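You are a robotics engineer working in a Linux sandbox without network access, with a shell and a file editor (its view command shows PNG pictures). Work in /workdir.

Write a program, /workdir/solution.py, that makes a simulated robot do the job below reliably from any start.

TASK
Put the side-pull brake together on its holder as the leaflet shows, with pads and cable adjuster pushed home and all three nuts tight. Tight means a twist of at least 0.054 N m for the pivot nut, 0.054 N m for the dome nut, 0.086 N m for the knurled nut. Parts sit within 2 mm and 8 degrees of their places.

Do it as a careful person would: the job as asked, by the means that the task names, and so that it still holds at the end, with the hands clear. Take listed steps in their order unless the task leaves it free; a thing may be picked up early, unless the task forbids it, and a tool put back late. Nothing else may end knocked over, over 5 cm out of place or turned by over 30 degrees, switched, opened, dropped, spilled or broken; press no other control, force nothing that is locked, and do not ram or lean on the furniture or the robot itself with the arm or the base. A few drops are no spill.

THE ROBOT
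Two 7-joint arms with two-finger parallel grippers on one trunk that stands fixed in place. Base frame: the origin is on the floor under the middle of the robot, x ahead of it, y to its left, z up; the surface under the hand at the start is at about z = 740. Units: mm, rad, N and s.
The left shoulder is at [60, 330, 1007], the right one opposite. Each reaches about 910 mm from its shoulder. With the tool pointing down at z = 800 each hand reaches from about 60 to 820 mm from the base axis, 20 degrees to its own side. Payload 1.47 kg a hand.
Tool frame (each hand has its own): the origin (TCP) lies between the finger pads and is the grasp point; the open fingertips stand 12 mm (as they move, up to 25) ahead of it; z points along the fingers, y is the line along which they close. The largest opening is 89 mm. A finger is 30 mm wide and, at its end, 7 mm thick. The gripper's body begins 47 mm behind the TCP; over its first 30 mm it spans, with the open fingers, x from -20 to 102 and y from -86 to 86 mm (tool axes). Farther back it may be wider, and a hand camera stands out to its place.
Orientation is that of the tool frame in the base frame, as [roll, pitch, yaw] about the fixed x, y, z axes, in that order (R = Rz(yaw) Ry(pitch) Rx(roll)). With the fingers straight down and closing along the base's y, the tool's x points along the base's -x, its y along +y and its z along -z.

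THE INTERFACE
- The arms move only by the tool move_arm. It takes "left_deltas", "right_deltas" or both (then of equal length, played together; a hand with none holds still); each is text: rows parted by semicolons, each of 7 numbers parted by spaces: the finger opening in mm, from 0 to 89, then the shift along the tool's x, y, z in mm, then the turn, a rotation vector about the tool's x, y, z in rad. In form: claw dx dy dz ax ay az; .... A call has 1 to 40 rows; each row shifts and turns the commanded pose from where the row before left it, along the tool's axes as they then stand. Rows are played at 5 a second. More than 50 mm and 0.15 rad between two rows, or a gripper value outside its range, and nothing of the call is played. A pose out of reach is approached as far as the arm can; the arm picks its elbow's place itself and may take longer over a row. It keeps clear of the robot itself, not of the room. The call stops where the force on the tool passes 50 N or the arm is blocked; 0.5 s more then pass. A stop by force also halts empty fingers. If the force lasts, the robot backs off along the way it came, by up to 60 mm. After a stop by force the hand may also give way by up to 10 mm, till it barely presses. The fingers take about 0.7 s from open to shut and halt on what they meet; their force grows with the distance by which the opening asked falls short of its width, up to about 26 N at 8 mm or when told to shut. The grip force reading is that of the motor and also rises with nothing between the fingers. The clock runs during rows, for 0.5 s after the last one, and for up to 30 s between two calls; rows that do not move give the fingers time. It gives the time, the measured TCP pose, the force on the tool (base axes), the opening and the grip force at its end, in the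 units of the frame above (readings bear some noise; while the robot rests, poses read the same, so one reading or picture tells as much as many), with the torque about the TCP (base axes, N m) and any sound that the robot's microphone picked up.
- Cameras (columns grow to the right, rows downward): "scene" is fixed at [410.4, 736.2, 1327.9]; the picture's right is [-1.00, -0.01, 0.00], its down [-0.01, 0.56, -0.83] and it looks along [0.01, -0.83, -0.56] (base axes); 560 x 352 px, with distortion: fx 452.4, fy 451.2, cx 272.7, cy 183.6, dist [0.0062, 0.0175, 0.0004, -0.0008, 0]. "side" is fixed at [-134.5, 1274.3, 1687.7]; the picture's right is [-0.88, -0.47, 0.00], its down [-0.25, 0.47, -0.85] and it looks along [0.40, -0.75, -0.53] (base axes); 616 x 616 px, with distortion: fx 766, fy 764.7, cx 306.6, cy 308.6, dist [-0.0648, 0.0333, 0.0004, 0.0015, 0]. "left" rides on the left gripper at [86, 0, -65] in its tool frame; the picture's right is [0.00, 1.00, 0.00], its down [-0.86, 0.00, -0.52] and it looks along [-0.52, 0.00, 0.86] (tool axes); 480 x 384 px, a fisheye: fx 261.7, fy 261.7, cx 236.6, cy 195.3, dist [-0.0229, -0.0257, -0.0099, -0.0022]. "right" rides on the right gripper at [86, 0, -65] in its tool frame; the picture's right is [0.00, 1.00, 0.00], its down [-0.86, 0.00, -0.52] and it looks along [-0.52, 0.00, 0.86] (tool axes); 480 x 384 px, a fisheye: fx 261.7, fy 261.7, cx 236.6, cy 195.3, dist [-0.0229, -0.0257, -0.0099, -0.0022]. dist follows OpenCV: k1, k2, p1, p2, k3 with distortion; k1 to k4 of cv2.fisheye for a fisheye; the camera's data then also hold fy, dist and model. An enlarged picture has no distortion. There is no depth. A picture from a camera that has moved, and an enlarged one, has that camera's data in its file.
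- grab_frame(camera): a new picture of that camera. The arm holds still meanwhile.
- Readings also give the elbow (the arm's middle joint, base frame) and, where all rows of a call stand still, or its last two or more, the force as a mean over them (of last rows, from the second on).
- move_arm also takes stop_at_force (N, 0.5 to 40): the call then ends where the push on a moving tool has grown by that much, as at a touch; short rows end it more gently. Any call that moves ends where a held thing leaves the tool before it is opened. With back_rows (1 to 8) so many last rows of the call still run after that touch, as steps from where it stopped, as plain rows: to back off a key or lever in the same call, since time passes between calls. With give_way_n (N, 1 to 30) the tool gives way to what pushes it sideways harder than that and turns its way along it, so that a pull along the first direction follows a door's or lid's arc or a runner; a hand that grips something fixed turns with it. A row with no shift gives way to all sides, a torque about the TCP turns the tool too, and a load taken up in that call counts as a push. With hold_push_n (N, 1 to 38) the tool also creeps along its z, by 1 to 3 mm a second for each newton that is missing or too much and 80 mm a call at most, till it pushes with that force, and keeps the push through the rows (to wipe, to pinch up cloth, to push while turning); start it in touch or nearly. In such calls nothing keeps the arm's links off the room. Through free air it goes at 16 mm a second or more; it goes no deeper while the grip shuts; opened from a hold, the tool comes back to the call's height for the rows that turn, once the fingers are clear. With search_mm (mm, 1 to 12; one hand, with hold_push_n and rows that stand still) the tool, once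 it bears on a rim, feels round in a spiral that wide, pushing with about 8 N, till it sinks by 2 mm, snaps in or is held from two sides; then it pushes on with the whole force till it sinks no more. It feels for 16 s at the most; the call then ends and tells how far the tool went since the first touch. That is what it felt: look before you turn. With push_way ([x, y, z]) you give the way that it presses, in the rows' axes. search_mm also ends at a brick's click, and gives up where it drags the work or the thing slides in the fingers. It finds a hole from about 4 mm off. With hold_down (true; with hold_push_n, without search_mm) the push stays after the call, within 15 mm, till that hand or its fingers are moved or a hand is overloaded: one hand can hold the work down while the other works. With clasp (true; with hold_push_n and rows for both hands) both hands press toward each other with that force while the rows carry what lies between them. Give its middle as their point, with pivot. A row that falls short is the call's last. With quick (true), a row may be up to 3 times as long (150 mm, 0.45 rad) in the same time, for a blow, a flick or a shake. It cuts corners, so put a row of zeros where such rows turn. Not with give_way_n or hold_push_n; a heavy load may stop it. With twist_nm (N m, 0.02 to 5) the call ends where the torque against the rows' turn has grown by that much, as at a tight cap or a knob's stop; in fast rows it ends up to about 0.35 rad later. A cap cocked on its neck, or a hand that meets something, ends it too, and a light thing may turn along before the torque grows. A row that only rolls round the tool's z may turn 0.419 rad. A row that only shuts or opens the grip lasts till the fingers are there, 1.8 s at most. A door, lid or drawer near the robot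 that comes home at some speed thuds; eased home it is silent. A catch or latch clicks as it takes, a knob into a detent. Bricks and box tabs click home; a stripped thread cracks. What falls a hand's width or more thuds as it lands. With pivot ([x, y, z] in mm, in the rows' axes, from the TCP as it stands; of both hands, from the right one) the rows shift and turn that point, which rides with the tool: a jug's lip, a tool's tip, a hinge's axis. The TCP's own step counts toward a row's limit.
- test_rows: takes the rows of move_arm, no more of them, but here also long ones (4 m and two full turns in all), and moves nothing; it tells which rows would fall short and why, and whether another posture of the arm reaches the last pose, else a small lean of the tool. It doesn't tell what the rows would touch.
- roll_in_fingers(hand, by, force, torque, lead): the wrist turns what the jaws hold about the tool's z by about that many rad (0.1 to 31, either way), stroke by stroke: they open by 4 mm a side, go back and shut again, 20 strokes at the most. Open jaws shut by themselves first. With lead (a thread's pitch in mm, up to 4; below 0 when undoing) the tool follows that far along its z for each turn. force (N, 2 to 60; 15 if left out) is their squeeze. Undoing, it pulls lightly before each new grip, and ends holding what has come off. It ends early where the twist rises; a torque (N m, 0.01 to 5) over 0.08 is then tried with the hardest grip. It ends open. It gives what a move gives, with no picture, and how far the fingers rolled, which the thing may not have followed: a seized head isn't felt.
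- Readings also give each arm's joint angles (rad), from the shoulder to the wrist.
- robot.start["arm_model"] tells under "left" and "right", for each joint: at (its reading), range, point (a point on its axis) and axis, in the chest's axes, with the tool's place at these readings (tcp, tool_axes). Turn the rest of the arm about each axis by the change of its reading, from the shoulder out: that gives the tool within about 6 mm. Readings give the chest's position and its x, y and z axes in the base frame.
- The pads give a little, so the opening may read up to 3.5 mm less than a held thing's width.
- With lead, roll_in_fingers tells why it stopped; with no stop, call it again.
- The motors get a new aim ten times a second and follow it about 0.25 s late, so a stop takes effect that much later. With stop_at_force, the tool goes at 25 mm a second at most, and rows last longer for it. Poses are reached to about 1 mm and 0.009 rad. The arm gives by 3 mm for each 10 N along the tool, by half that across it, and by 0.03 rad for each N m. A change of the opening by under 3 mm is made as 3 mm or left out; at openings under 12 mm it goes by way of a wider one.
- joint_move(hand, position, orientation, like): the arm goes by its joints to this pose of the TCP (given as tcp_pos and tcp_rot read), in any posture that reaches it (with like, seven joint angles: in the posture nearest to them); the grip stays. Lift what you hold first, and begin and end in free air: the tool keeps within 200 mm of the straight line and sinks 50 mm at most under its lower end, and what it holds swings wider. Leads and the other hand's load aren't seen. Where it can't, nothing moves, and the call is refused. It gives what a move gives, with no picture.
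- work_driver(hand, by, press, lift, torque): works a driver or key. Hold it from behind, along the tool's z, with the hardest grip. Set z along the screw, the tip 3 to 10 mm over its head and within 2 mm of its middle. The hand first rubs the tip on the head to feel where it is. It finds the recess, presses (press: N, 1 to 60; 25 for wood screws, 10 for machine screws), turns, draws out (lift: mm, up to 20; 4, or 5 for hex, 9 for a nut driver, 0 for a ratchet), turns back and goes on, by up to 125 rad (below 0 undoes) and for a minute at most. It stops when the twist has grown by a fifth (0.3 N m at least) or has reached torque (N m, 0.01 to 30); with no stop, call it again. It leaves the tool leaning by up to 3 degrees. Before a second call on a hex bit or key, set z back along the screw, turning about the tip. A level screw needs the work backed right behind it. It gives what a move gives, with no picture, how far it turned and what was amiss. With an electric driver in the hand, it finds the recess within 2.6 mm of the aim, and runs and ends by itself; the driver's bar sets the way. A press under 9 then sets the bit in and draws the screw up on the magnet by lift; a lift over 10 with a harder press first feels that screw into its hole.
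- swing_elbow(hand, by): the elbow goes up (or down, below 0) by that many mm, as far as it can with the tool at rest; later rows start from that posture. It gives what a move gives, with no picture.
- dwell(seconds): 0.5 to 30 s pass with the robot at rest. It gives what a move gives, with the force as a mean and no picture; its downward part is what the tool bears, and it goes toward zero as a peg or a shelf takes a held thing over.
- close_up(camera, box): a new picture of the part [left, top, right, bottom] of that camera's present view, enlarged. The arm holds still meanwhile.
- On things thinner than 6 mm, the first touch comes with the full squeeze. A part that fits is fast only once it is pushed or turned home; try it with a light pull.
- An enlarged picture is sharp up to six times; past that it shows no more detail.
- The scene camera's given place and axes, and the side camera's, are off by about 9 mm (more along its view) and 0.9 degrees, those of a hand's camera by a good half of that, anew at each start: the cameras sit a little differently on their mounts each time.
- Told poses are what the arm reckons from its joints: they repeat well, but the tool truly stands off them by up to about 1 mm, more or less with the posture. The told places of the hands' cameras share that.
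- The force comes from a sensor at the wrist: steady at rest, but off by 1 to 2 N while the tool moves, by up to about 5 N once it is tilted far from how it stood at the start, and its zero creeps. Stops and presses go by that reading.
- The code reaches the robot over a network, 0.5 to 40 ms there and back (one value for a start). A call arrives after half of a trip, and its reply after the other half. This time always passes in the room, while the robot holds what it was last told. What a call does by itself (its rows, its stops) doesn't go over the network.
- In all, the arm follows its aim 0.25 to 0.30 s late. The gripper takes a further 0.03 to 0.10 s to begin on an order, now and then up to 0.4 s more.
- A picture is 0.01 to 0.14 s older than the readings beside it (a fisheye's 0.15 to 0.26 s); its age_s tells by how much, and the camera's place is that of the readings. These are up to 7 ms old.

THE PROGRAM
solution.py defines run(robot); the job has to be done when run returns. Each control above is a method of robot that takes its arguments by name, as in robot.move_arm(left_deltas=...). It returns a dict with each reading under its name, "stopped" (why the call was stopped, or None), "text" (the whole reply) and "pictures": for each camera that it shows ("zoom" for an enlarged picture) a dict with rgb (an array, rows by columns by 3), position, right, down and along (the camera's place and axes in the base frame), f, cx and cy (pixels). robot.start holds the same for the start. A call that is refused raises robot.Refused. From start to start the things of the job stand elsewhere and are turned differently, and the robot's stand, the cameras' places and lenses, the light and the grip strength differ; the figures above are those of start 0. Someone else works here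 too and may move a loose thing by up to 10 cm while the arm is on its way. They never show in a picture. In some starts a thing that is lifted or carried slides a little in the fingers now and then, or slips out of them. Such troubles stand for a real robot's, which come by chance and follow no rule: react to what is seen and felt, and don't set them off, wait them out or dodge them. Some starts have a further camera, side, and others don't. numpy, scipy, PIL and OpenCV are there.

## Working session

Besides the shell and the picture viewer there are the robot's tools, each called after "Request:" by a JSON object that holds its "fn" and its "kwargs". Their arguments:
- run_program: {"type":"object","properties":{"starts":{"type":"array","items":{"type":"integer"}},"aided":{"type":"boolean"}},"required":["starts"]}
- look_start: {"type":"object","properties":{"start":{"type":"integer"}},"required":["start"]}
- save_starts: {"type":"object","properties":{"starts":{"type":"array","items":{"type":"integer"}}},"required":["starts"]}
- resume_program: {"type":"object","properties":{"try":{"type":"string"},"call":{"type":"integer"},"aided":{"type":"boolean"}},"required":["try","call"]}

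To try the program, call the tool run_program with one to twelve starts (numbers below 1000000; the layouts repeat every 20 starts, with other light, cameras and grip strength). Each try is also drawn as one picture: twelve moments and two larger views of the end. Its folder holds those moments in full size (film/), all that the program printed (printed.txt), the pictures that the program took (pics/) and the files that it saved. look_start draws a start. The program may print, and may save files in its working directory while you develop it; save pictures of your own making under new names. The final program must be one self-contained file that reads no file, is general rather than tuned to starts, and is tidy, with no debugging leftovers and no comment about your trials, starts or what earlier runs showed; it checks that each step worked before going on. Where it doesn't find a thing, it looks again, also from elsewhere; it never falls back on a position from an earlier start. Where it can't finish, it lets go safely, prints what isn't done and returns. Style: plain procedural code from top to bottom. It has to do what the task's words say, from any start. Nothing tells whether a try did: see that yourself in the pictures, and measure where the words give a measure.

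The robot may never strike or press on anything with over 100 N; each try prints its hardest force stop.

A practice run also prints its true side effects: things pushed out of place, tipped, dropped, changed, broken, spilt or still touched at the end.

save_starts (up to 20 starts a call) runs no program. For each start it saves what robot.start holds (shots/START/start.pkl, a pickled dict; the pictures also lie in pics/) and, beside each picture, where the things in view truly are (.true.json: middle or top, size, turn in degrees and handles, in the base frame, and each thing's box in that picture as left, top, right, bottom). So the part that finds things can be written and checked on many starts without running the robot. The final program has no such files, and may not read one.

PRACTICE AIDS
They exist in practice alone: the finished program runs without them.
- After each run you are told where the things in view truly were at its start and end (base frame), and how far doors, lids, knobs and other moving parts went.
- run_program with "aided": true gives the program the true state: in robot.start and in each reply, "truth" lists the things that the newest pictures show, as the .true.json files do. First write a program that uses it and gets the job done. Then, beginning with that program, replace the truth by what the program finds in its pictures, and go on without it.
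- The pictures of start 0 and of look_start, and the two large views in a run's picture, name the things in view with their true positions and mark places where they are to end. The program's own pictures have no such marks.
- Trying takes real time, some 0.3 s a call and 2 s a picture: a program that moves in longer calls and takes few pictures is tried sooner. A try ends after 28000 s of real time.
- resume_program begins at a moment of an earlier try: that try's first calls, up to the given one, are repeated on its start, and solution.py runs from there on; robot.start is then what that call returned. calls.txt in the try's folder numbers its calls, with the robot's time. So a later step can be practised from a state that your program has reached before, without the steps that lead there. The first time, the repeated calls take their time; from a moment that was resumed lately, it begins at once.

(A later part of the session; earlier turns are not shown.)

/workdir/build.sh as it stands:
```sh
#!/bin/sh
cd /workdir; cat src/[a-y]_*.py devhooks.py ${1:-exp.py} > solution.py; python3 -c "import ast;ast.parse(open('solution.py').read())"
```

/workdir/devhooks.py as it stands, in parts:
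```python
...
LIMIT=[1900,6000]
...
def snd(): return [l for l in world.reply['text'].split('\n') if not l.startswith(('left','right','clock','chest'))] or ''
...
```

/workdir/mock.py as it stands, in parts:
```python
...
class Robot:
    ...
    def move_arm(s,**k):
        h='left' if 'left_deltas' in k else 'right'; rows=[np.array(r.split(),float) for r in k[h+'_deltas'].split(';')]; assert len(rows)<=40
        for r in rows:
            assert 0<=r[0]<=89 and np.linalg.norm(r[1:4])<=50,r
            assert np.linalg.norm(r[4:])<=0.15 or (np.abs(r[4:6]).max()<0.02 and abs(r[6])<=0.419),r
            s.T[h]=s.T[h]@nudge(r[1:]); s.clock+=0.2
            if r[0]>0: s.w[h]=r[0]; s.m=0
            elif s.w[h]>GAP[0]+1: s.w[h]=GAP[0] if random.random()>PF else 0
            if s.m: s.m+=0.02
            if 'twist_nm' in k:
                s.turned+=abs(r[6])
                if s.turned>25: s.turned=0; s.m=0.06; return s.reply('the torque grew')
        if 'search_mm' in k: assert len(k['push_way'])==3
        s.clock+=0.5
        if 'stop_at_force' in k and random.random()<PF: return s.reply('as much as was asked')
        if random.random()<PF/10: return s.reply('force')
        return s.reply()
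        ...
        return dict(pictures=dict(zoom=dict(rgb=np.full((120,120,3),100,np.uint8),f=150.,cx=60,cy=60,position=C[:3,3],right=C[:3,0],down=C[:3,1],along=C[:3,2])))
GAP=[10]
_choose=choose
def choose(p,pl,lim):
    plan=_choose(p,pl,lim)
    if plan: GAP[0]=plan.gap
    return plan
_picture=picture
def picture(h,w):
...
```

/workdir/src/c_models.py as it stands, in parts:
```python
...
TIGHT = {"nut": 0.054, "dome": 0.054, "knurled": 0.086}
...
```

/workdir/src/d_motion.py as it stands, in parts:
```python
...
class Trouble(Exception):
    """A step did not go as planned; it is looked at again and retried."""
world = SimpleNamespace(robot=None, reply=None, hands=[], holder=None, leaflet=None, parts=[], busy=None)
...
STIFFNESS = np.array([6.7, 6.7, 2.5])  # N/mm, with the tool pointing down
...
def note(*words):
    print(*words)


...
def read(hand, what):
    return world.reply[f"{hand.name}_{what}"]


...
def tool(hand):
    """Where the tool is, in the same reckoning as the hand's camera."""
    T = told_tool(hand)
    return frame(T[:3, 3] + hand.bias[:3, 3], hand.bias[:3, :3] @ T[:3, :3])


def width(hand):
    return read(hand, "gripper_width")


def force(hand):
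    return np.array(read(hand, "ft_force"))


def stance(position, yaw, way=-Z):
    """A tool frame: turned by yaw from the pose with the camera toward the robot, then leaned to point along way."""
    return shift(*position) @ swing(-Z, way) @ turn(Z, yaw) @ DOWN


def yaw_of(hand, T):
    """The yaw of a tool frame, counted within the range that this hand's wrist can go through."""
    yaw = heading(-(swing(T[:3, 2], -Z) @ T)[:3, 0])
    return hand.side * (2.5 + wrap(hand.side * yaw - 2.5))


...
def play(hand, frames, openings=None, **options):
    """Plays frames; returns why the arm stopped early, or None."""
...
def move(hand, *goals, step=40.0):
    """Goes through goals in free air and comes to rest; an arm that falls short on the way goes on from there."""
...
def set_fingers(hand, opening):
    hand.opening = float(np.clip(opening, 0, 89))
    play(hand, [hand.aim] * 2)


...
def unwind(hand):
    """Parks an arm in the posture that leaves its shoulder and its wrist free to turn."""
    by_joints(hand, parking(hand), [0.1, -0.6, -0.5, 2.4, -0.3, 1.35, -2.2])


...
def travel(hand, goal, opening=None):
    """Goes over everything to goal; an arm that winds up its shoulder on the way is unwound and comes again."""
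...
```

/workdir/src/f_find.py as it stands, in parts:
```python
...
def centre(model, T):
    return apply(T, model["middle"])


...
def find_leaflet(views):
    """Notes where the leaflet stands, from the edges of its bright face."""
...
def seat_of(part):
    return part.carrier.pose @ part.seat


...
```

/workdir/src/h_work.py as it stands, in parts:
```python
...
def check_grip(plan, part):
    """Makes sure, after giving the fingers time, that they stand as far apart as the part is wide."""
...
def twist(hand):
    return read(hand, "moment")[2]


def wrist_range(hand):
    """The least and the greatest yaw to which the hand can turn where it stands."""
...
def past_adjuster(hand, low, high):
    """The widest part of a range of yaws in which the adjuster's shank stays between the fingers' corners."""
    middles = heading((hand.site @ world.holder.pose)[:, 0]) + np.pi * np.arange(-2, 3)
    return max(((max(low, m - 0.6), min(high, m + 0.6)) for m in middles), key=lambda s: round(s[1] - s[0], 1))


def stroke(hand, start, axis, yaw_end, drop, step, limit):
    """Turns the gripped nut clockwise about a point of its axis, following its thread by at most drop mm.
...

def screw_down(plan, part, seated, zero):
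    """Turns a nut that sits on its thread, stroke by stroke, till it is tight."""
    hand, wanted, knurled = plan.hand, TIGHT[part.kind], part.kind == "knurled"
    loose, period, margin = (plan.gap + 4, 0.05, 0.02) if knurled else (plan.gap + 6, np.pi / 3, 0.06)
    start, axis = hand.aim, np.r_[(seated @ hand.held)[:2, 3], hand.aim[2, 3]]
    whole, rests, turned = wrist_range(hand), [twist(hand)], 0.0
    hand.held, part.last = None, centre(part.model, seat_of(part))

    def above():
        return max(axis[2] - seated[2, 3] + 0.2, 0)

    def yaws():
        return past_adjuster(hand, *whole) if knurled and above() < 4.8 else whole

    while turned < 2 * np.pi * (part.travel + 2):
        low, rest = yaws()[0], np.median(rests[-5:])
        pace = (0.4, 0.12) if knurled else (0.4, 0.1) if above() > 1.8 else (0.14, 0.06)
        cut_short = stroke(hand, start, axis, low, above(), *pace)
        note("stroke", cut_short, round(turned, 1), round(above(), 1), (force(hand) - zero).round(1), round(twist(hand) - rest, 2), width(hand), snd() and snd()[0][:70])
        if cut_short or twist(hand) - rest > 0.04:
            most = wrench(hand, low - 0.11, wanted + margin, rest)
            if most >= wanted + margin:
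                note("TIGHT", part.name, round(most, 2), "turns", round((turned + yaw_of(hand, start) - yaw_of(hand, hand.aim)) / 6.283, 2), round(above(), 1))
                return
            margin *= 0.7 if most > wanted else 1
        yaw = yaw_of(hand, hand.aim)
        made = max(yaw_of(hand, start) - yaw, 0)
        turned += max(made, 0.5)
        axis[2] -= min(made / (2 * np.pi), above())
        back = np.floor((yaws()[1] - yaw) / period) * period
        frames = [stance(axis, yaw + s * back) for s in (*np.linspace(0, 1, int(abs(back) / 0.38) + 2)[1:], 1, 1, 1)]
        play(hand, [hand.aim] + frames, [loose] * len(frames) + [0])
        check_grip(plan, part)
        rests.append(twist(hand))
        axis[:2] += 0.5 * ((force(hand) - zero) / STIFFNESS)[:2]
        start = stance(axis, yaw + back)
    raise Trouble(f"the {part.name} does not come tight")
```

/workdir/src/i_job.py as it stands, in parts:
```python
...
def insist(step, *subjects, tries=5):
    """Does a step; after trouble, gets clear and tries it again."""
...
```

```bash
cd /workdir && cat > exp.py <<'EOF'
LIMIT[:]=[2200,8000]
def tyaw(hand):
    r=world.robot.grab_frame(camera=hand.name)
    t=r.get('truth'); t=t['things'] if isinstance(t,dict) else t
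    return [(x['yaw'],x['centre'][2]) for x in t if 'knurl' in x['name']]
def tr(hand,tag): note(tag,'tool',round(np.degrees(yaw_of(hand,hand.aim)),1),'twist',twist(hand),'w',width(hand),'F',read(hand,'grasp_force'),'truth',tyaw(hand))
_wr=wrench
def wrench(hand,*a):
    tr(hand,' before wrench'); r=_wr(hand,*a); tr(hand,' after wrench'); return r
_sd=screw_down
def screw_down(plan,part,seated,zero):
    _sd(plan,part,seated,zero)
    hand=plan.hand; at=hand.aim[:3,3]; y=yaw_of(hand,hand.aim)
    tr(hand,'END')
    set_fingers(hand,22); tr(hand,'opened')
    for rep in range(2):
        set_fingers(hand,22); move(hand,stance(at,y+0.3)); set_fingers(hand,0); set_fingers(hand,0); tr(hand,'regrip')
        for k in range(1,26):
            play(hand,[stance(at,y+0.3-0.02*k)]*2); tr(hand,'  on')
    set_fingers(hand,22); move(hand,stance(at+Z*1.5,y+0.3))
    for tq in (0.12,0.2):
        world.reply=world.robot.roll_in_fingers(hand=hand.name,by=0.6,force=60,torque=tq); hand.aim=tool(hand); note(snd()); tr(hand,'rolled')
    set_fingers(hand,22); move(hand,stance(at,y-0.2)); set_fingers(hand,0); set_fingers(hand,0); tr(hand,'regrip')
    for k in range(1,21):
        play(hand,[stance(at,y-0.2+0.04*k)]*2); tr(hand,'  back')
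    for k in range(1,41):
        play(hand,[stance(at,y+0.6-0.025*k)]*2); tr(hand,'  on')
def assemble():
    views=[]
    for hand in world.hands:
        if read(hand,'joint angles')[6]>0: unwind(hand)
    for hand in world.hands:
        insist(calibrate, hand, tries=3)
        views += insist(survey, hand)
    find_leaflet(views)
    insist(search, views, world.parts)
    for k in (0,1,2,3,12,13): insist(add_part,world.parts[k])
EOF
./build.sh exp.py
```

```text
(no output)
```

Request:
{"fn": "run_program", "kwargs": {"starts": [207,209], "aided": true}}

```text
start 207: the program ran to its end; ended at 857 s after 715 calls; force stops 0; side effects: none; picture: runs/044_start207/film.png
truly, at the start (base frame, mm): pivot spacer middle [693.0, 125.0, 749.0], turned 92.0 degrees; return spring middle [635.0, 120.0, 760.0], turned -90.0 degrees; brass washer middle [570.0, 195.0, 758.0], turned -90.0 degrees; red brake arm middle [611.0, -267.0, 754.0], turned 0.0 degrees; nylon washer middle [570.0, 150.0, 758.0], turned -90.0 degrees; silver brake arm middle [420.0, -193.0, 751.0], turned 116.0 degrees; brass washer middle [570.0, 105.0, 758.0], turned -90.0 degrees; brake pad middle [375.0, 145.0, 745.0], turned -110.0 degrees; brake pad middle [468.0, 51.0, 770.0], turned 144.0 degrees; cable adjuster middle [442.0, 195.0, 755.0], turned -90.0 degrees; cable washer middle [510.0, 105.0, 758.0], turned -90.0 degrees; pivot nut middle [510.0, 195.0, 759.0], turned -90.0 degrees; dome nut middle [510.0, 150.0, 762.0], turned -90.0 degrees; knurled nut middle [471.0, -47.0, 753.0], turned 17.0 degrees; brake board middle [545.0, -20.0, 758.0], turned -90.0 degrees; brake holder middle [571.0, -14.0, 779.0], turned -90.0 degrees
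truly, at the end (base frame, mm): pivot spacer middle [583.0, -19.0, 771.0], turned -57.0 degrees; return spring middle [572.0, -18.0, 778.0], turned -91.0 degrees; brass washer middle [569.0, 196.0, 758.0], turned -90.0 degrees; red brake arm middle [557.0, -5.0, 784.0], turned -91.0 degrees; nylon washer middle [569.0, 151.0, 758.0], turned -90.0 degrees; silver brake arm middle [420.0, -192.0, 751.0], turned 116.0 degrees; brake pad middle [375.0, 145.0, 745.0], turned -110.0 degrees; brake pad middle [467.0, 52.0, 770.0], turned 144.0 degrees; cable adjuster middle [441.0, 196.0, 756.0], turned -90.0 degrees; cable washer middle [580.0, 37.0, 790.0], turned -15.0 degrees; pivot nut middle [509.0, 196.0, 759.0], turned -90.0 degrees; dome nut middle [509.0, 151.0, 762.0], turned -90.0 degrees; knurled nut middle [580.0, 38.0, 795.0], turned 16.0 degrees

start 209: the program ran to its end; ended at 728 s after 639 calls; force stops 0; side effects: none; picture: runs/044_start209/film.png
truly, at the start (base frame, mm): pivot spacer middle [616.0, 164.0, 753.0], turned -143.0 degrees; return spring middle [585.0, 70.0, 760.0], turned -90.0 degrees; brass washer middle [520.0, 145.0, 758.0], turned -90.0 degrees; red brake arm middle [574.0, -242.0, 766.0], turned -90.0 degrees; nylon washer middle [520.0, 100.0, 758.0], turned -90.0 degrees; silver brake arm middle [428.0, -256.0, 756.0], turned 111.0 degrees; brass washer middle [520.0, 55.0, 758.0], turned -90.0 degrees; brake pad middle [381.0, -111.0, 770.0], turned 162.0 degrees; brake pad middle [426.0, -8.0, 770.0], turned 144.0 degrees; cable adjuster middle [392.0, 145.0, 755.0], turned -90.0 degrees; cable washer middle [460.0, 55.0, 758.0], turned -90.0 degrees; pivot nut middle [460.0, 145.0,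 759.0], turned -90.0 degrees; dome nut middle [460.0, 100.0, 762.0], turned -90.0 degrees; knurled nut middle [400.0, -140.0, 753.0], turned -90.0 degrees; brake holder middle [521.0, -64.0, 779.0], turned -90.0 degrees; brake board middle [495.0, -70.0, 758.0], turned -90.0 degrees
truly, at the end (base frame, mm): pivot spacer middle [535.0, -70.0, 771.0], turned -69.0 degrees; return spring middle [524.0, -70.0, 778.0], turned -90.0 degrees; brass washer middle [520.0, 145.0, 758.0], turned -90.0 degrees; red brake arm middle [509.0, -57.0, 784.0], turned -91.0 degrees; nylon washer middle [520.0, 100.0, 758.0], turned -90.0 degrees; silver brake arm middle [427.0, -256.0, 756.0], turned 111.0 degrees; brass washer middle [535.0, -70.0, 782.0], turned -15.0 degrees; brake pad middle [381.0, -111.0, 770.0], turned 162.0 degrees; brake pad middle [426.0, -8.0, 770.0], turned 144.0 degrees; cable adjuster middle [392.0, 145.0, 755.0], turned -90.0 degrees; cable washer middle [531.0, -14.0, 790.0], turned -21.0 degrees; pivot nut middle [460.0, 145.0, 759.0], turned -90.0 degrees; dome nut middle [460.0, 100.0, 762.0], turned -90.0 degrees; knurled nut middle [531.0, -14.0, 795.0], turned -141.0 degrees
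```

```bash
cd /workdir; for s in 207 209; do echo == $s; sed -n '/PLAN fitting_plans knurled/,$p' runs/044_start$s/log.txt | grep -E "wrench|TIGHT|END|opened|regrip|rolled|^[0-9]+ \[" | cut -c1-260 | tail -24;  sed -n '/END/,$p' runs/044_start$s/log.txt | grep -E "  on|  back|regrip" | sed -E 's/^[0-9]+ +(on|back) tool ([-0-9.]+) twist ([-0-9.]+) w ([0-9.]+) F ([0-9.]+) truth \[\(([-0-9.]+).*/\2:\3:\6/; s/.*regrip.*/\n/' | tr '\n' ' ' | sed 's/  /\n/g'; echo; done
```

```text
== 207
637   wrench [0.08 0.08 0.08] 0.1 16.0
637  after wrench tool -220.1 twist 0.12 w 16.0 F 24.8 truth [(27.0, 795.0)]
642  before wrench tool -214.3 twist 0.12 w 16.0 F 24.8 truth [(27.0, 795.0)]
644   wrench [0.07 0.08 0.07] 0.1 16.0
644  after wrench tool -219.9 twist 0.12 w 16.0 F 25.1 truth [(26.0, 795.0)]
648  before wrench tool -173.5 twist -0.06 w 16.0 F 24.5 truth [(28.0, 795.0)]
662   wrench [-0.11  0.08  0.06  0.09  0.06  0.08  0.08  0.09  0.07  0.07  0.06  0.06  0.03  0.05  0.06] 0.1 15.6
662  after wrench tool -213.5 twist 0.11 w 15.6 F 24.2 truth [(24.0, 795.0)]
670  before wrench tool -150.7 twist -0.04 w 16.0 F 25.0 truth [(26.0, 795.0)]
685   wrench [-0.09  0.07  0.07  0.06  0.06  0.02  0.06  0.06  0.08  0.06  0.09  0.08  0.06  0.07  0.09] 0.096 15.6
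685  after wrench tool -190.7 twist 0.14 w 15.6 F 24.5 truth [(22.0, 795.0)]
698  before wrench tool -148.1 twist -0.03 w 16.0 F 24.3 truth [(23.0, 795.0)]
700   wrench [-0.06  0.11  0.14] 0.093 16.0
700  after wrench tool -151.0 twist 0.17 w 16.0 F 25.3 truth [(22.0, 795.0)]
700 TIGHT knurled nut 0.11 turns 7.94 0
700 END tool -151.0 twist 0.17 w 16.0 F 25.3 truth [(22.0, 795.0)]
702 opened tool -151.0 twist 0.04 w 22.1 F 0.1 truth [(22.0, 795.0)]
706 regrip tool -133.8 twist 0.04 w 16.0 F 25.0 truth [(22.0, 795.0)]
736 regrip tool -133.8 twist 0.04 w 16.0 F 24.5 truth [(20.0, 795.0)]
778 ['fingers rolled: 0.209', 'strokes: 2', 'stopped: the twist at the wrist rose to the torque asked for']
778 rolled tool -151.2 twist 0.04 w 24.8 F 0.1 truth [(16.0, 795.0)]
784 ['fingers rolled: 0.593', 'strokes: 1']
784 rolled tool -185.3 twist 0.04 w 24.8 F 0.1 truth [(15.0, 795.0)]
789 regrip tool -162.5 twist 0.05 w 16.0 F 24.6 truth [(15.0, 795.0)]

-134.9:0.12:21.0 -136.1:0.12:21.0 -137.2:0.12:21.0 -138.4:0.15:22.0 -139.5:0.14:22.0 -140.7:0.14:21.0 -141.8:0.13:22.0 -143.0:0.13:22.0 -144.1:0.12:22.0 -145.2:0.13:21.0 -146.5:0.13:21.0 -147.6:0.16:21.0 -148.7:0.13:20.0 -149.9:0.14:20.0 -151.0:0.13:20.0 -152.2:0.15:20.0 -153.3:0.14:20.0 -154.5:0.14:19.0 -155.6:0.15:19.0 -156.7:0.13:19.0 -157.9:0.14:19.0 -159.0:0.13:19.0 -160.2:0.12:19.0 -161.3:0.11:18.0 -162.5:0.13:18.0
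 -135.0:0.13:19.0 -136.1:0.14:18.0 -137.3:0.12:19.0 -138.4:0.14:18.0 -139.6:0.09:19.0 -140.7:0.13:18.0 -141.9:0.13:18.0 -143.0:0.09:18.0 -144.2:0.13:18.0 -145.3:0.13:18.0 -146.5:0.11:18.0 -147.6:0.14:18.0 -148.7:0.13:17.0 -149.9:0.14:17.0 -151.0:0.12:17.0 -152.2:0.15:17.0 -153.3:0.15:17.0 -154.5:0.16:16.0 -155.6:0.18:16.0 -156.7:0.16:16.0 -157.9:0.17:16.0 -159.1:0.16:16.0 -160.1:0.13:15.0 -161.4:0.15:15.0 -162.4:0.13:15.0
 -160.3:-0.03:16.0 -157.8:0.04:16.0 -155.6:-0.03:17.0 -153.4:-0.01:17.0 -151.0:-0.05:17.0 -148.7:-0.03:18.0 -146.4:-0.06:18.0 -144.2:-0.04:18.0 -141.9:-0.04:18.0 -139.6:-0.05:19.0 -137.3:-0.03:19.0 -135.0:-0.02:19.0 -132.7:-0.05:19.0 -130.4:-0.04:19.0 -128.1:-0.05:20.0 -125.8:-0.06:20.0 -123.5:-0.05:20.0 -121.2:-0.06:21.0 -118.9:-0.06:21.0 -116.7:-0.05:21.0 -118.0:0.11:20.0 -119.4:0.08:20.0 -120.9:0.11:20.0 -122.4:0.1:20.0 -123.8:0.1:20.0 -125.3:0.11:19.0 -126.6:0.12:20.0 -128.1:0.11:20.0 -129.5:0.11:20.0 -131.0:0.15:19.0 -132.4:0.13:19.0 -133.8:0.14:20.0 -135.3:0.14:19.0 -136.7:0.13:19.0 -138.1:0.12:19.0 -139.6:0.12:19.0 -141.0:0.12:18.0 -142.3:0.1:19.0 -143.9:0.13:18.0 -145.3:0.12:18.0 -146.7:0.12:18.0 -148.1:0.08:18.0 -149.6:0.12:18.0 -151.0:0.14:18.0 -152.4:0.15:17.0 -153.9:0.16:17.0 -155.3:0.15:17.0 -156.8:0.14:17.0 -158.2:0.09:17.0 -159.6:0.16:17.0 -161.0:0.13:16.0 -162.5:0.13:16.0 -164.0:0.11:16.0 -165.4:0.12:16.0 -166.8:0.11:16.0 -168.2:0.11:16.0 -169.6:0.09:16.0 -171.1:0.09:16.0 -172.5:0.1:16.0 -173.9:0.08:16.0 
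== 209
548   wrench [-0.1   0.06  0.1   0.06  0.06  0.08  0.07  0.03  0.09  0.09  0.11  0.07] 0.106 15.9
548  after wrench tool -218.2 twist 0.07 w 15.9 F 27.8 truth [(-134.0, 795.0)]
552  before wrench tool -214.2 twist 0.07 w 15.7 F 27.7 truth [(-135.0, 795.0)]
555   wrench [0.07 0.09 0.1  0.07] 0.1 15.9
555  after wrench tool -219.9 twist 0.07 w 15.9 F 27.8 truth [(-135.0, 795.0)]
559  before wrench tool -214.3 twist 0.07 w 15.7 F 28.6 truth [(-136.0, 795.0)]
562   wrench [0.07 0.09 0.1  0.07] 0.096 15.9
562  after wrench tool -220.0 twist 0.07 w 15.9 F 27.5 truth [(-136.0, 795.0)]
566  before wrench tool -214.2 twist 0.07 w 15.7 F 28.1 truth [(-137.0, 795.0)]
569   wrench [0.07 0.09 0.1  0.07] 0.093 15.9
569  after wrench tool -219.9 twist 0.07 w 15.9 F 27.9 truth [(-137.0, 795.0)]
573  before wrench tool -214.2 twist 0.11 w 15.7 F 28.1 truth [(-137.0, 795.0)]
576   wrench [0.11 0.07 0.09 0.1 ] 0.091 15.9
576  after wrench tool -220.0 twist 0.1 w 15.9 F 28.2 truth [(-138.0, 795.0)]
576 TIGHT knurled nut 0.1 turns 7.37 0
576 END tool -220.0 twist 0.1 w 15.9 F 28.2 truth [(-138.0, 795.0)]
577 opened tool -220.0 twist -0.01 w 21.9 F 0.0 truth [(-137.0, 795.0)]
582 regrip tool -202.8 twist 0.02 w 15.9 F 28.0 truth [(-137.0, 795.0)]
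610 regrip tool -202.8 twist 0.01 w 15.9 F 27.7 truth [(-140.0, 795.0)]
650 ['fingers rolled: 0.14', 'strokes: 2', 'stopped: the twist at the wrist rose to the torque asked for']
650 rolled tool -209.5 twist 0.0 w 24.3 F 0.1 truth [(-142.0, 795.0)]
656 ['fingers rolled: 0.593', 'strokes: 1']
656 rolled tool -244.1 twist -0.01 w 24.8 F 0.1 truth [(-143.0, 795.0)]
661 regrip tool -231.4 twist 0.01 w 15.9 F 28.0 truth [(-143.0, 795.0)]

-203.9:0.07:-138.0 -205.0:0.07:-138.0 -206.2:0.07:-138.0 -207.3:0.09:-138.0 -208.6:0.07:-138.0 -209.7:0.08:-138.0 -210.8:0.08:-138.0 -211.9:0.07:-138.0 -213.0:0.07:-139.0 -214.2:0.07:-139.0 -215.4:0.08:-139.0 -216.5:0.1:-139.0 -217.6:0.09:-139.0 -218.8:0.09:-139.0 -220.0:0.1:-139.0 -221.2:0.1:-140.0 -222.3:0.11:-140.0 -223.4:0.14:-140.0 -224.6:0.11:-140.0 -225.7:0.1:-140.0 -226.9:0.09:-140.0 -228.0:0.11:-141.0 -229.2:0.09:-141.0 -230.3:0.1:-141.0 -231.4:0.08:-141.0
 -203.9:0.11:-141.0 -205.1:0.09:-141.0 -206.2:0.07:-141.0 -207.3:0.09:-141.0 -208.5:0.07:-141.0 -209.6:0.07:-141.0 -210.8:0.07:-142.0 -211.9:0.06:-142.0 -213.2:0.06:-142.0 -214.3:0.06:-142.0 -215.4:0.05:-142.0 -216.6:0.07:-142.0 -217.6:0.09:-142.0 -218.8:0.09:-142.0 -220.0:0.11:-142.0 -221.1:0.1:-142.0 -222.3:0.1:-143.0 -223.4:0.12:-143.0 -224.6:0.1:-143.0 -225.7:0.11:-143.0 -226.9:0.12:-143.0 -228.0:0.1:-143.0 -229.1:0.09:-144.0 -230.3:0.1:-144.0 -231.4:0.1:-144.0
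 -229.2:-0.08:-142.0 -226.9:-0.06:-142.0 -224.6:-0.03:-143.0 -222.2:-0.07:-142.0 -220.0:-0.06:-143.0 -217.7:-0.06:-142.0 -215.4:-0.12:-142.0 -213.1:-0.11:-141.0 -210.8:-0.09:-142.0 -208.5:-0.06:-141.0 -206.2:-0.08:-141.0 -204.0:-0.09:-141.0 -201.6:-0.07:-141.0 -199.3:-0.1:-140.0 -197.0:-0.11:-140.0 -194.7:-0.12:-139.0 -192.5:-0.07:-139.0 -190.2:-0.13:-138.0 -187.9:-0.09:-138.0 -185.6:-0.12:-137.0 -187.0:0.03:-138.0 -188.5:0.05:-138.0 -189.9:0.05:-139.0 -191.3:0.05:-138.0 -192.6:0.06:-139.0 -194.2:0.07:-138.0 -195.6:0.05:-139.0 -197.1:0.06:-139.0 -198.5:0.08:-139.0 -199.8:0.07:-139.0 -201.3:0.07:-139.0 -202.7:0.08:-139.0 -204.1:0.07:-140.0 -205.6:0.08:-140.0 -207.1:0.07:-140.0 -208.5:0.07:-140.0 -209.9:0.08:-140.0 -211.3:0.07:-140.0 -212.8:0.05:-140.0 -214.3:0.06:-140.0 -215.7:0.08:-140.0 -217.1:0.09:-140.0 -218.5:0.08:-141.0 -219.9:0.1:-141.0 -221.4:0.11:-141.0 -222.8:0.1:-141.0 -224.2:0.11:-141.0 -225.7:0.11:-141.0 -227.1:0.1:-142.0 -228.6:0.1:-142.0 -230.0:0.1:-142.0 -231.4:0.09:-142.0 -232.9:0.09:-142.0 -234.3:0.07:-142.0 -235.7:0.07:-142.0 -237.2:0.03:-141.0 -238.6:0.05:-142.0 -240.0:0.08:-141.0 -241.5:0.08:-141.0 -243.0:0.08:-142.0 
```

```bash
cd /workdir && for s in 207 209; do echo == $s; sed -n '/PLAN fitting_plans knurled/,/END/p' runs/044_start$s/log.txt | grep -E "wrench|TIGHT|END|stroke" | cut -c1-150 | sed 's/stopped in row.*//' | sed -n '/stroke [A-Za-z]* 3[3-9]/,$p' | head -42; done
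```

```text
== 207
576 stroke False 33.7 0.1 [-0.6  0.  -0.2] -0.01 16.0 
580 stroke False 34.9 0 [-0.1  0.3 -0.1] -0.01 16.0 
585 stroke False 36.0 0 [ 0.3 -1.3  0.2] 0.0 16.0 
589 stroke True 37.2 0 [-1.4  0.1 -0.1] -0.04 15.6 
589  before wrench tool -183.5 twist 0.0 w 15.6 F 24.8 truth [(54.0, 795.0)]
600   wrench [-0.04  0.04  0.03  0.04  0.03  0.06  0.06  0.05  0.07  0.05  0.07  0.06  0.06] 0.106 16.0
600  after wrench tool -217.9 twist 0.1 w 16.0 F 25.0 truth [(36.0, 795.0)]
604 stroke True 38.4 0 [-0.9  1.   1.1] -0.11 16.0 
604  before wrench tool -159.9 twist -0.07 w 16.0 F 24.5 truth [(37.0, 795.0)]
618   wrench [-0.11  0.08  0.06  0.09  0.09  0.07  0.07  0.07  0.07  0.1   0.08  0.09  0.08  0.05  0.07] 0.106 16.0
618  after wrench tool -200.0 twist 0.11 w 16.0 F 24.4 truth [(31.0, 795.0)]
622 stroke False 39.4 0 [ 0.2 -0.2  0.5] 0.05 16.0 
622  before wrench tool -214.2 twist 0.09 w 16.0 F 25.2 truth [(29.0, 795.0)]
624   wrench [0.05 0.06 0.09] 0.1 16.0
624  after wrench tool -220.0 twist 0.13 w 16.0 F 24.8 truth [(29.0, 795.0)]
628 stroke False 40.7 0 [-1.   0.1  0.1] 0.06 16.0 
628  before wrench tool -214.2 twist 0.1 w 16.0 F 24.4 truth [(28.0, 795.0)]
630   wrench [0.06 0.08 0.08] 0.1 16.0
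630  after wrench tool -220.0 twist 0.12 w 16.0 F 24.5 truth [(28.0, 795.0)]
635 stroke False 41.9 0 [-0.1  0.2 -0.1] 0.08 16.0 
635  before wrench tool -214.3 twist 0.12 w 16.0 F 25.0 truth [(27.0, 795.0)]
637   wrench [0.08 0.08 0.08] 0.1 16.0
637  after wrench tool -220.1 twist 0.12 w 16.0 F 24.8 truth [(27.0, 795.0)]
642 stroke False 43.2 0 [ 0.1  1.1 -0.2] 0.07 16.0 
642  before wrench tool -214.3 twist 0.12 w 16.0 F 24.8 truth [(27.0, 795.0)]
644   wrench [0.07 0.08 0.07] 0.1 16.0
644  after wrench tool -219.9 twist 0.12 w 16.0 F 25.1 truth [(26.0, 795.0)]
648 stroke True 44.5 0 [-2.1  0.1  0.6] -0.11 16.0 
648  before wrench tool -173.5 twist -0.06 w 16.0 F 24.5 truth [(28.0, 795.0)]
662   wrench [-0.11  0.08  0.06  0.09  0.06  0.08  0.08  0.09  0.07  0.07  0.06  0.06  0.03  0.05  0.06] 0.1 15.6
662  after wrench tool -213.5 twist 0.11 w 15.6 F 24.2 truth [(24.0, 795.0)]
667 stroke False 45.6 0 [-0.9  3.2  0. ] 0.01 15.6 
670 stroke True 46.8 0 [-1.4  0.4 -0.2] -0.09 16.0 
670  before wrench tool -150.7 twist -0.04 w 16.0 F 25.0 truth [(26.0, 795.0)]
685   wrench [-0.09  0.07  0.07  0.06  0.06  0.02  0.06  0.06  0.08  0.06  0.09  0.08  0.06  0.07  0.09] 0.096 15.6
685  after wrench tool -190.7 twist 0.14 w 15.6 F 24.5 truth [(22.0, 795.0)]
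690 stroke False 47.5 0 [-2.   0.9  0.2] -0.02 15.6 
694 stroke False 48.7 0 [-0.8  0.5  0.7] 0.04 15.6 
698 stroke True 49.8 0 [-1.6 -0.3  0.1] -0.06 16.0 
698  before wrench tool -148.1 twist -0.03 w 16.0 F 24.3 truth [(23.0, 795.0)]
700   wrench [-0.06  0.11  0.14] 0.093 16.0
700  after wrench tool -151.0 twist 0.17 w 16.0 F 25.3 truth [(22.0, 795.0)]
== 209
501 stroke True 33.1 0 [-0.4  0.1  0. ] -0.03 15.9 
501  before wrench tool -195.5 twist -0.01 w 15.9 F 27.7 truth [(112.0, 796.0)]
506   wrench [-0.03 -0.02 -0.01 -0.02 -0.03 -0.01] 0.106 15.9
506  after wrench tool -209.8 twist 0.01 w 15.9 F 27.6 truth [(97.0, 795.0)]
510 stroke False 34.2 0 [ 0.6 -1.8 -0.2] -0.01 15.9 
514 stroke False 35.4 0 [-0.2 -2.6  0.3] -0.01 15.9 
518 stroke False 36.6 0 [ 0.8 -2.  -0.2] 0.01 15.9 
522 stroke True 37.8 0 [-1.9 -0.6  0.2] -0.1 15.9 
522  before wrench tool -185.0 twist -0.08 w 15.9 F 27.9 truth [(-118.0, 795.0)]
527   wrench [-0.1   0.02  0.02  0.02  0.03  0.04] 0.106 15.7
527  after wrench tool -199.3 twist 0.06 w 15.7 F 27.9 truth [(-122.0, 795.0)]
531 stroke False 38.7 0 [0.6 1.  0.2] 0.06 15.9 
531  before wrench tool -214.2 twist 0.07 w 15.9 F 27.2 truth [(-131.0, 795.0)]
533   wrench [0.06 0.09 0.08] 0.106 15.9
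533  after wrench tool -219.9 twist 0.09 w 15.9 F 28.0 truth [(-132.0, 795.0)]
537 stroke True 40.0 0 [-2.2  0.1  0.6] -0.1 15.9 
537  before wrench tool -189.5 twist -0.1 w 15.9 F 27.6 truth [(-130.0, 795.0)]
548   wrench [-0.1   0.06  0.1   0.06  0.06  0.08  0.07  0.03  0.09  0.09  0.11  0.07] 0.106 15.9
548  after wrench tool -218.2 twist 0.07 w 15.9 F 27.8 truth [(-134.0, 795.0)]
552 stroke False 41.2 0 [ 0.7  1.1 -0.5] 0.07 15.7 
552  before wrench tool -214.2 twist 0.07 w 15.7 F 27.7 truth [(-135.0, 795.0)]
555   wrench [0.07 0.09 0.1  0.07] 0.1 15.9
555  after wrench tool -219.9 twist 0.07 w 15.9 F 27.8 truth [(-135.0, 795.0)]
559 stroke False 42.5 0 [ 0.2  2.1 -0.5] 0.07 15.7 
559  before wrench tool -214.3 twist 0.07 w 15.7 F 28.6 truth [(-136.0, 795.0)]
562   wrench [0.07 0.09 0.1  0.07] 0.096 15.9
562  after wrench tool -220.0 twist 0.07 w 15.9 F 27.5 truth [(-136.0, 795.0)]
566 stroke False 43.8 0 [ 0.3  1.3 -0.4] 0.07 15.7 
566  before wrench tool -214.2 twist 0.07 w 15.7 F 28.1 truth [(-137.0, 795.0)]
569   wrench [0.07 0.09 0.1  0.07] 0.093 15.9
569  after wrench tool -219.9 twist 0.07 w 15.9 F 27.9 truth [(-137.0, 795.0)]
573 stroke False 45.1 0 [ 0.2  2.6 -0.2] 0.11 15.7 
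573  before wrench tool -214.2 twist 0.11 w 15.7 F 28.1 truth [(-137.0, 795.0)]
576   wrench [0.11 0.07 0.09 0.1 ] 0.091 15.9
576  after wrench tool -220.0 twist 0.1 w 15.9 F 28.2 truth [(-138.0, 795.0)]
576 TIGHT knurled nut 0.1 turns 7.37 0
576 END tool -220.0 twist 0.1 w 15.9 F 28.2 truth [(-138.0, 795.0)]
```

```bash
cd /workdir
grep -B14 -A12 "not in the fingers" runs/036_start206/log.txt | cut -c1-170; grep -B5 -A10 "get round" runs/036_start213/log.txt | cut -c1-170
```

```text
455 closed 10.1 10 27.5 [ 1.3  0.1 -0.2]
462 held pivot nut [0.4  0.06 0.  ] [ 0.  -0.2  0.1] 0.74 65
462 holder [-0.15 -0.05  0.34] 0.6 at [ 0.3 -0.2] 0.2 arms [(0.3, array([ 0. , -0.2])), (-0.3, array([-0.1,  0.1]))]
464 above [ 0.4   0.23 -2.82]
468 advance 0.92 [0.1 0.4 0.5]
468 entry [-0.12  0.13  3.38] [0.1 0.4 0.5]
468 range 0.1 4.6
470 stroke False 0.0 6.8 [-1.2 -0.8 -0.5] 0.01 10.1 
478 stroke False 3.0 6.3 [-0.3  0.4 -0.1] 0.0 10.1 
485 stroke False 7.2 5.7 [-0.5 -0.1  0.2] 0.0 10.1 
493 stroke False 11.4 5.0 [-0.4  1.4  2.5] 0.0 10.1 
500 stroke False 15.6 4.3 [-0.2  0.4  0.1] 0.0 10.1 
507 stroke False 19.8 3.7 [-0.2  0.3  0.1] 0.0 10.1 
517 stroke False 24.0 3.0 [-0.1  0.  -0.2] 0.0 10.1 
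523 TROUBLE the pivot nut is not in the fingers
534 holder [0.29 0.01 0.44] 0.72 at [ 0.6 -0.2] 0.1 arms [(0.7, array([ 0.1, -0.3])), (-0.4, array([-0.1,  0.1]))]
534 REAL 1392 cpu 51
536 seat pivot nut 0.51 [-0.34  0.2   2.9 ] [ 0.  -0.   5.6] 67
540 seat pivot nut 0.41 [0.22 0.46 2.89] [ 0.  -0.1  6.4] 68
545 PLAN fitting_plans pivot nut right 0.9 18 [ 0.   0.  25.4] yaws -2.0 -1.57 leans [0. 0.] z 50.0 unreachable 0
555 reached False [ 0.2  -0.02 -0.09] [ 0.2 -0.2  0.1]
556 closed 10.1 10 27.4 [-1.4  0.5  0.3]
556 range -4.6 -0.1
558 stroke False 0.0 3.1 [ 0.7  1.4 -0.3] 0.01 10.1 
566 stroke False 2.6 2.7 [-0.6  1.6 -0.2] 0.0 10.1 
574 stroke False 6.8 2.0 [ 1.4 -0.5 -0.4] 0.11 11.5 
576   wrench [0.11 0.08 0.06] 0.114 11.5
143   found red arm [ 528.4 -207.   760.1] 16
143 REAL 284 cpu 33
149 PLAN fitting_plans pivot spacer left 8.9 26 [ 0.   0.  26.1] yaws 5.08 1.57 leans [0. 0.] z 18.0 unreachable 0
156 hover pivot spacer 0.51 [-0.4 -1.5  0. ] 38
160 reached False [-0.24  0.52 -8.13] [0.1 0.  0.2]
160 TROUBLE the fingers could not get round the pivot spacer
170 holder [-0.09 -0.35  0.43] 0.84 at [-0.1 -0.4] 0.0 arms []
170 REAL 326 cpu 34
174 examined left [188. 243.  -4.] [] 40
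182 examined left [188. 243.  -4.] [('spacer', 0.71)] 41
182   found pivot spacer [674.8 271.7 744.6] 0
182 PLAN fitting_plans pivot spacer left 7.8 26 [-7.8  7.8 26.1] yaws 5.51 1.57 leans [0. 0.] z 18.0 unreachable 0
197 hover pivot spacer 0.51 [ 0.3 -1.2  0. ] 42
204 reached False [-0.02 -0.05  0.  ] [-0.1  0.2  0. ]
205 closed 18.1 18 28.2 [0.  0.1 0. ]
216 held pivot spacer [ 0.33 -0.1  -0.  ] [-0.  -0.3  0.1] 0.8 43
```

```bash
cd /workdir && python3 - <<'EOF'
p='src/h_work.py'; s=open(p).read()
old=s[s.index('def screw_down(plan'):]
new='''def screw_down(plan, part, seated, zero):
    """Turns a nut that sits on its thread, stroke by stroke, till it is tight.

    The round knurled nut slips in the fingers once it is snug; from then on it is worked in slow strokes only.
    """
    hand, wanted, knurled = plan.hand, TIGHT[part.kind], part.kind == "knurled"
    loose, period, margin = (plan.gap + 4, 0.05, 0.02) if knurled else (plan.gap + 6, np.pi / 3, 0.06)
    start, axis = hand.aim, np.r_[(seated @ hand.held)[:2, 3], hand.aim[2, 3]]
    whole, rests, turned, snug = wrist_range(hand), [twist(hand)], 0.0, False
    hand.held, part.last = None, centre(part.model, seat_of(part))

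    def above():
        return max(axis[2] - seated[2, 3] + 0.2, 0)

    def yaws():
        return past_adjuster(hand, *whole) if knurled and above() < 4.8 else whole

    while turned < 2 * np.pi * (part.travel + 2):
        low, rest = yaws()[0], np.median(rests[-5:])
        pace = (0.4, 0.12) if knurled else (0.4, 0.1) if above() > 1.8 else (0.14, 0.06)
        cut_short = stroke(hand, start, axis, yaw_of(hand, start) if snug else low, above(), *pace)
        note("stroke", cut_short, round(turned, 1), round(above(), 1), (force(hand) - zero).round(1), round(twist(hand) - rest, 2), width(hand), snd() and snd()[0][:70])
        if snug or cut_short or twist(hand) - rest > 0.04:
            most = wrench(hand, low - 0.11, 2 * wanted if knurled else wanted + margin, rest)
            if most >= wanted + margin and snug == knurled:
                note("TIGHT", part.name, round(most, 2), "turns", round((turned + yaw_of(hand, start) - yaw_of(hand, hand.aim)) / 6.283, 2), round(above(), 1))
                return
            if most > wanted and snug == knurled:
                margin *= 0.7
            snug = knurled and most > 0.04
        yaw = yaw_of(hand, hand.aim)
        made = max(yaw_of(hand, start) - yaw, 0)
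        turned += max(made, 0.5)
        axis[2] -= min(made / (2 * np.pi), above())
        back = np.floor((yaws()[1] - yaw) / period) * period
        frames = [stance(axis, yaw + s * back) for s in (*np.linspace(0, 1, int(abs(back) / 0.38) + 2)[1:], 1, 1, 1)]
        play(hand, [hand.aim] + frames, [loose] * len(frames) + [0])
        check_grip(plan, part)
        rests.append(twist(hand))
        axis[:2] += 0.5 * ((force(hand) - zero) / STIFFNESS)[:2]
        start = stance(axis, yaw + back)
    raise Trouble(f"the {part.name} does not come tight")
'''
s=s.replace(old,new)
open(p,'w').write(s)
EOF
echo 'LIMIT[:]=[2400,9000]' > exp.py; ./build.sh exp.py; for i in 1 2 3; do python3 mock.py $i 0.0$((i*2)) | tail -2 | cut -c1-200; done
```

```text
Not finished: the knurled nut is not in the fingers. Not fitted: knurled nut
clock 1348.800000000121
Not finished: the knurled nut is not in the fingers. Not fitted: knurled nut
clock 1226.0000000001012
Not finished: the knurled nut is not in the fingers. Not fitted: knurled nut
clock 1562.7000000001576
```

```bash
cd /workdir && python3 - <<'EOF'
s=open('mock.py').read()
s=s.replace("if s.turned>25: s.turned=0; s.m=0.06; return","if s.turned>25: s.turned=0; s.m=0.06; TI[0]=1; return")
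s=s.replace("            if s.m: s.m+=0.02\n","            if s.m: s.m=min(s.m+0.02,0.13)\n            elif TI[0] and r[0]==0 and abs(r[6])>0.03: s.m=0.06\n")
s=s.replace("GAP=[10]\n","GAP=[10]; TI=[0]\n").replace("    if plan: GAP[0]=plan.gap\n","    TI[0]=0\n    if plan: GAP[0]=plan.gap\n")
open('mock.py','w').write(s)
EOF
for i in 1 2 3; do python3 mock.py $i 0.0$((i*2-2)) | grep -E "TIGHT|Not fin|clock|Error" | cut -c1-200; done
```

```text
431 TIGHT pivot nut 0.13 turns 4.05 2.1
511 TIGHT dome nut 0.13 turns 4.01 0.2
879 TIGHT knurled nut 0.13 turns 4.17 1.2
clock 890.3000000000459
462 TIGHT pivot nut 0.13 turns 4.05 2.1
542 TIGHT dome nut 0.13 turns 4.01 0.2
912 TIGHT knurled nut 0.13 turns 4.17 1.3
clock 923.4000000000522
535 TIGHT pivot nut 0.13 turns 4.05 2.1
639 TIGHT dome nut 0.13 turns 1.52 0
Not finished: the cable adjuster cannot be gripped as it lies. Not fitted: cable adjuster, cable washer, knurled nut
clock 957.9000000000618
```

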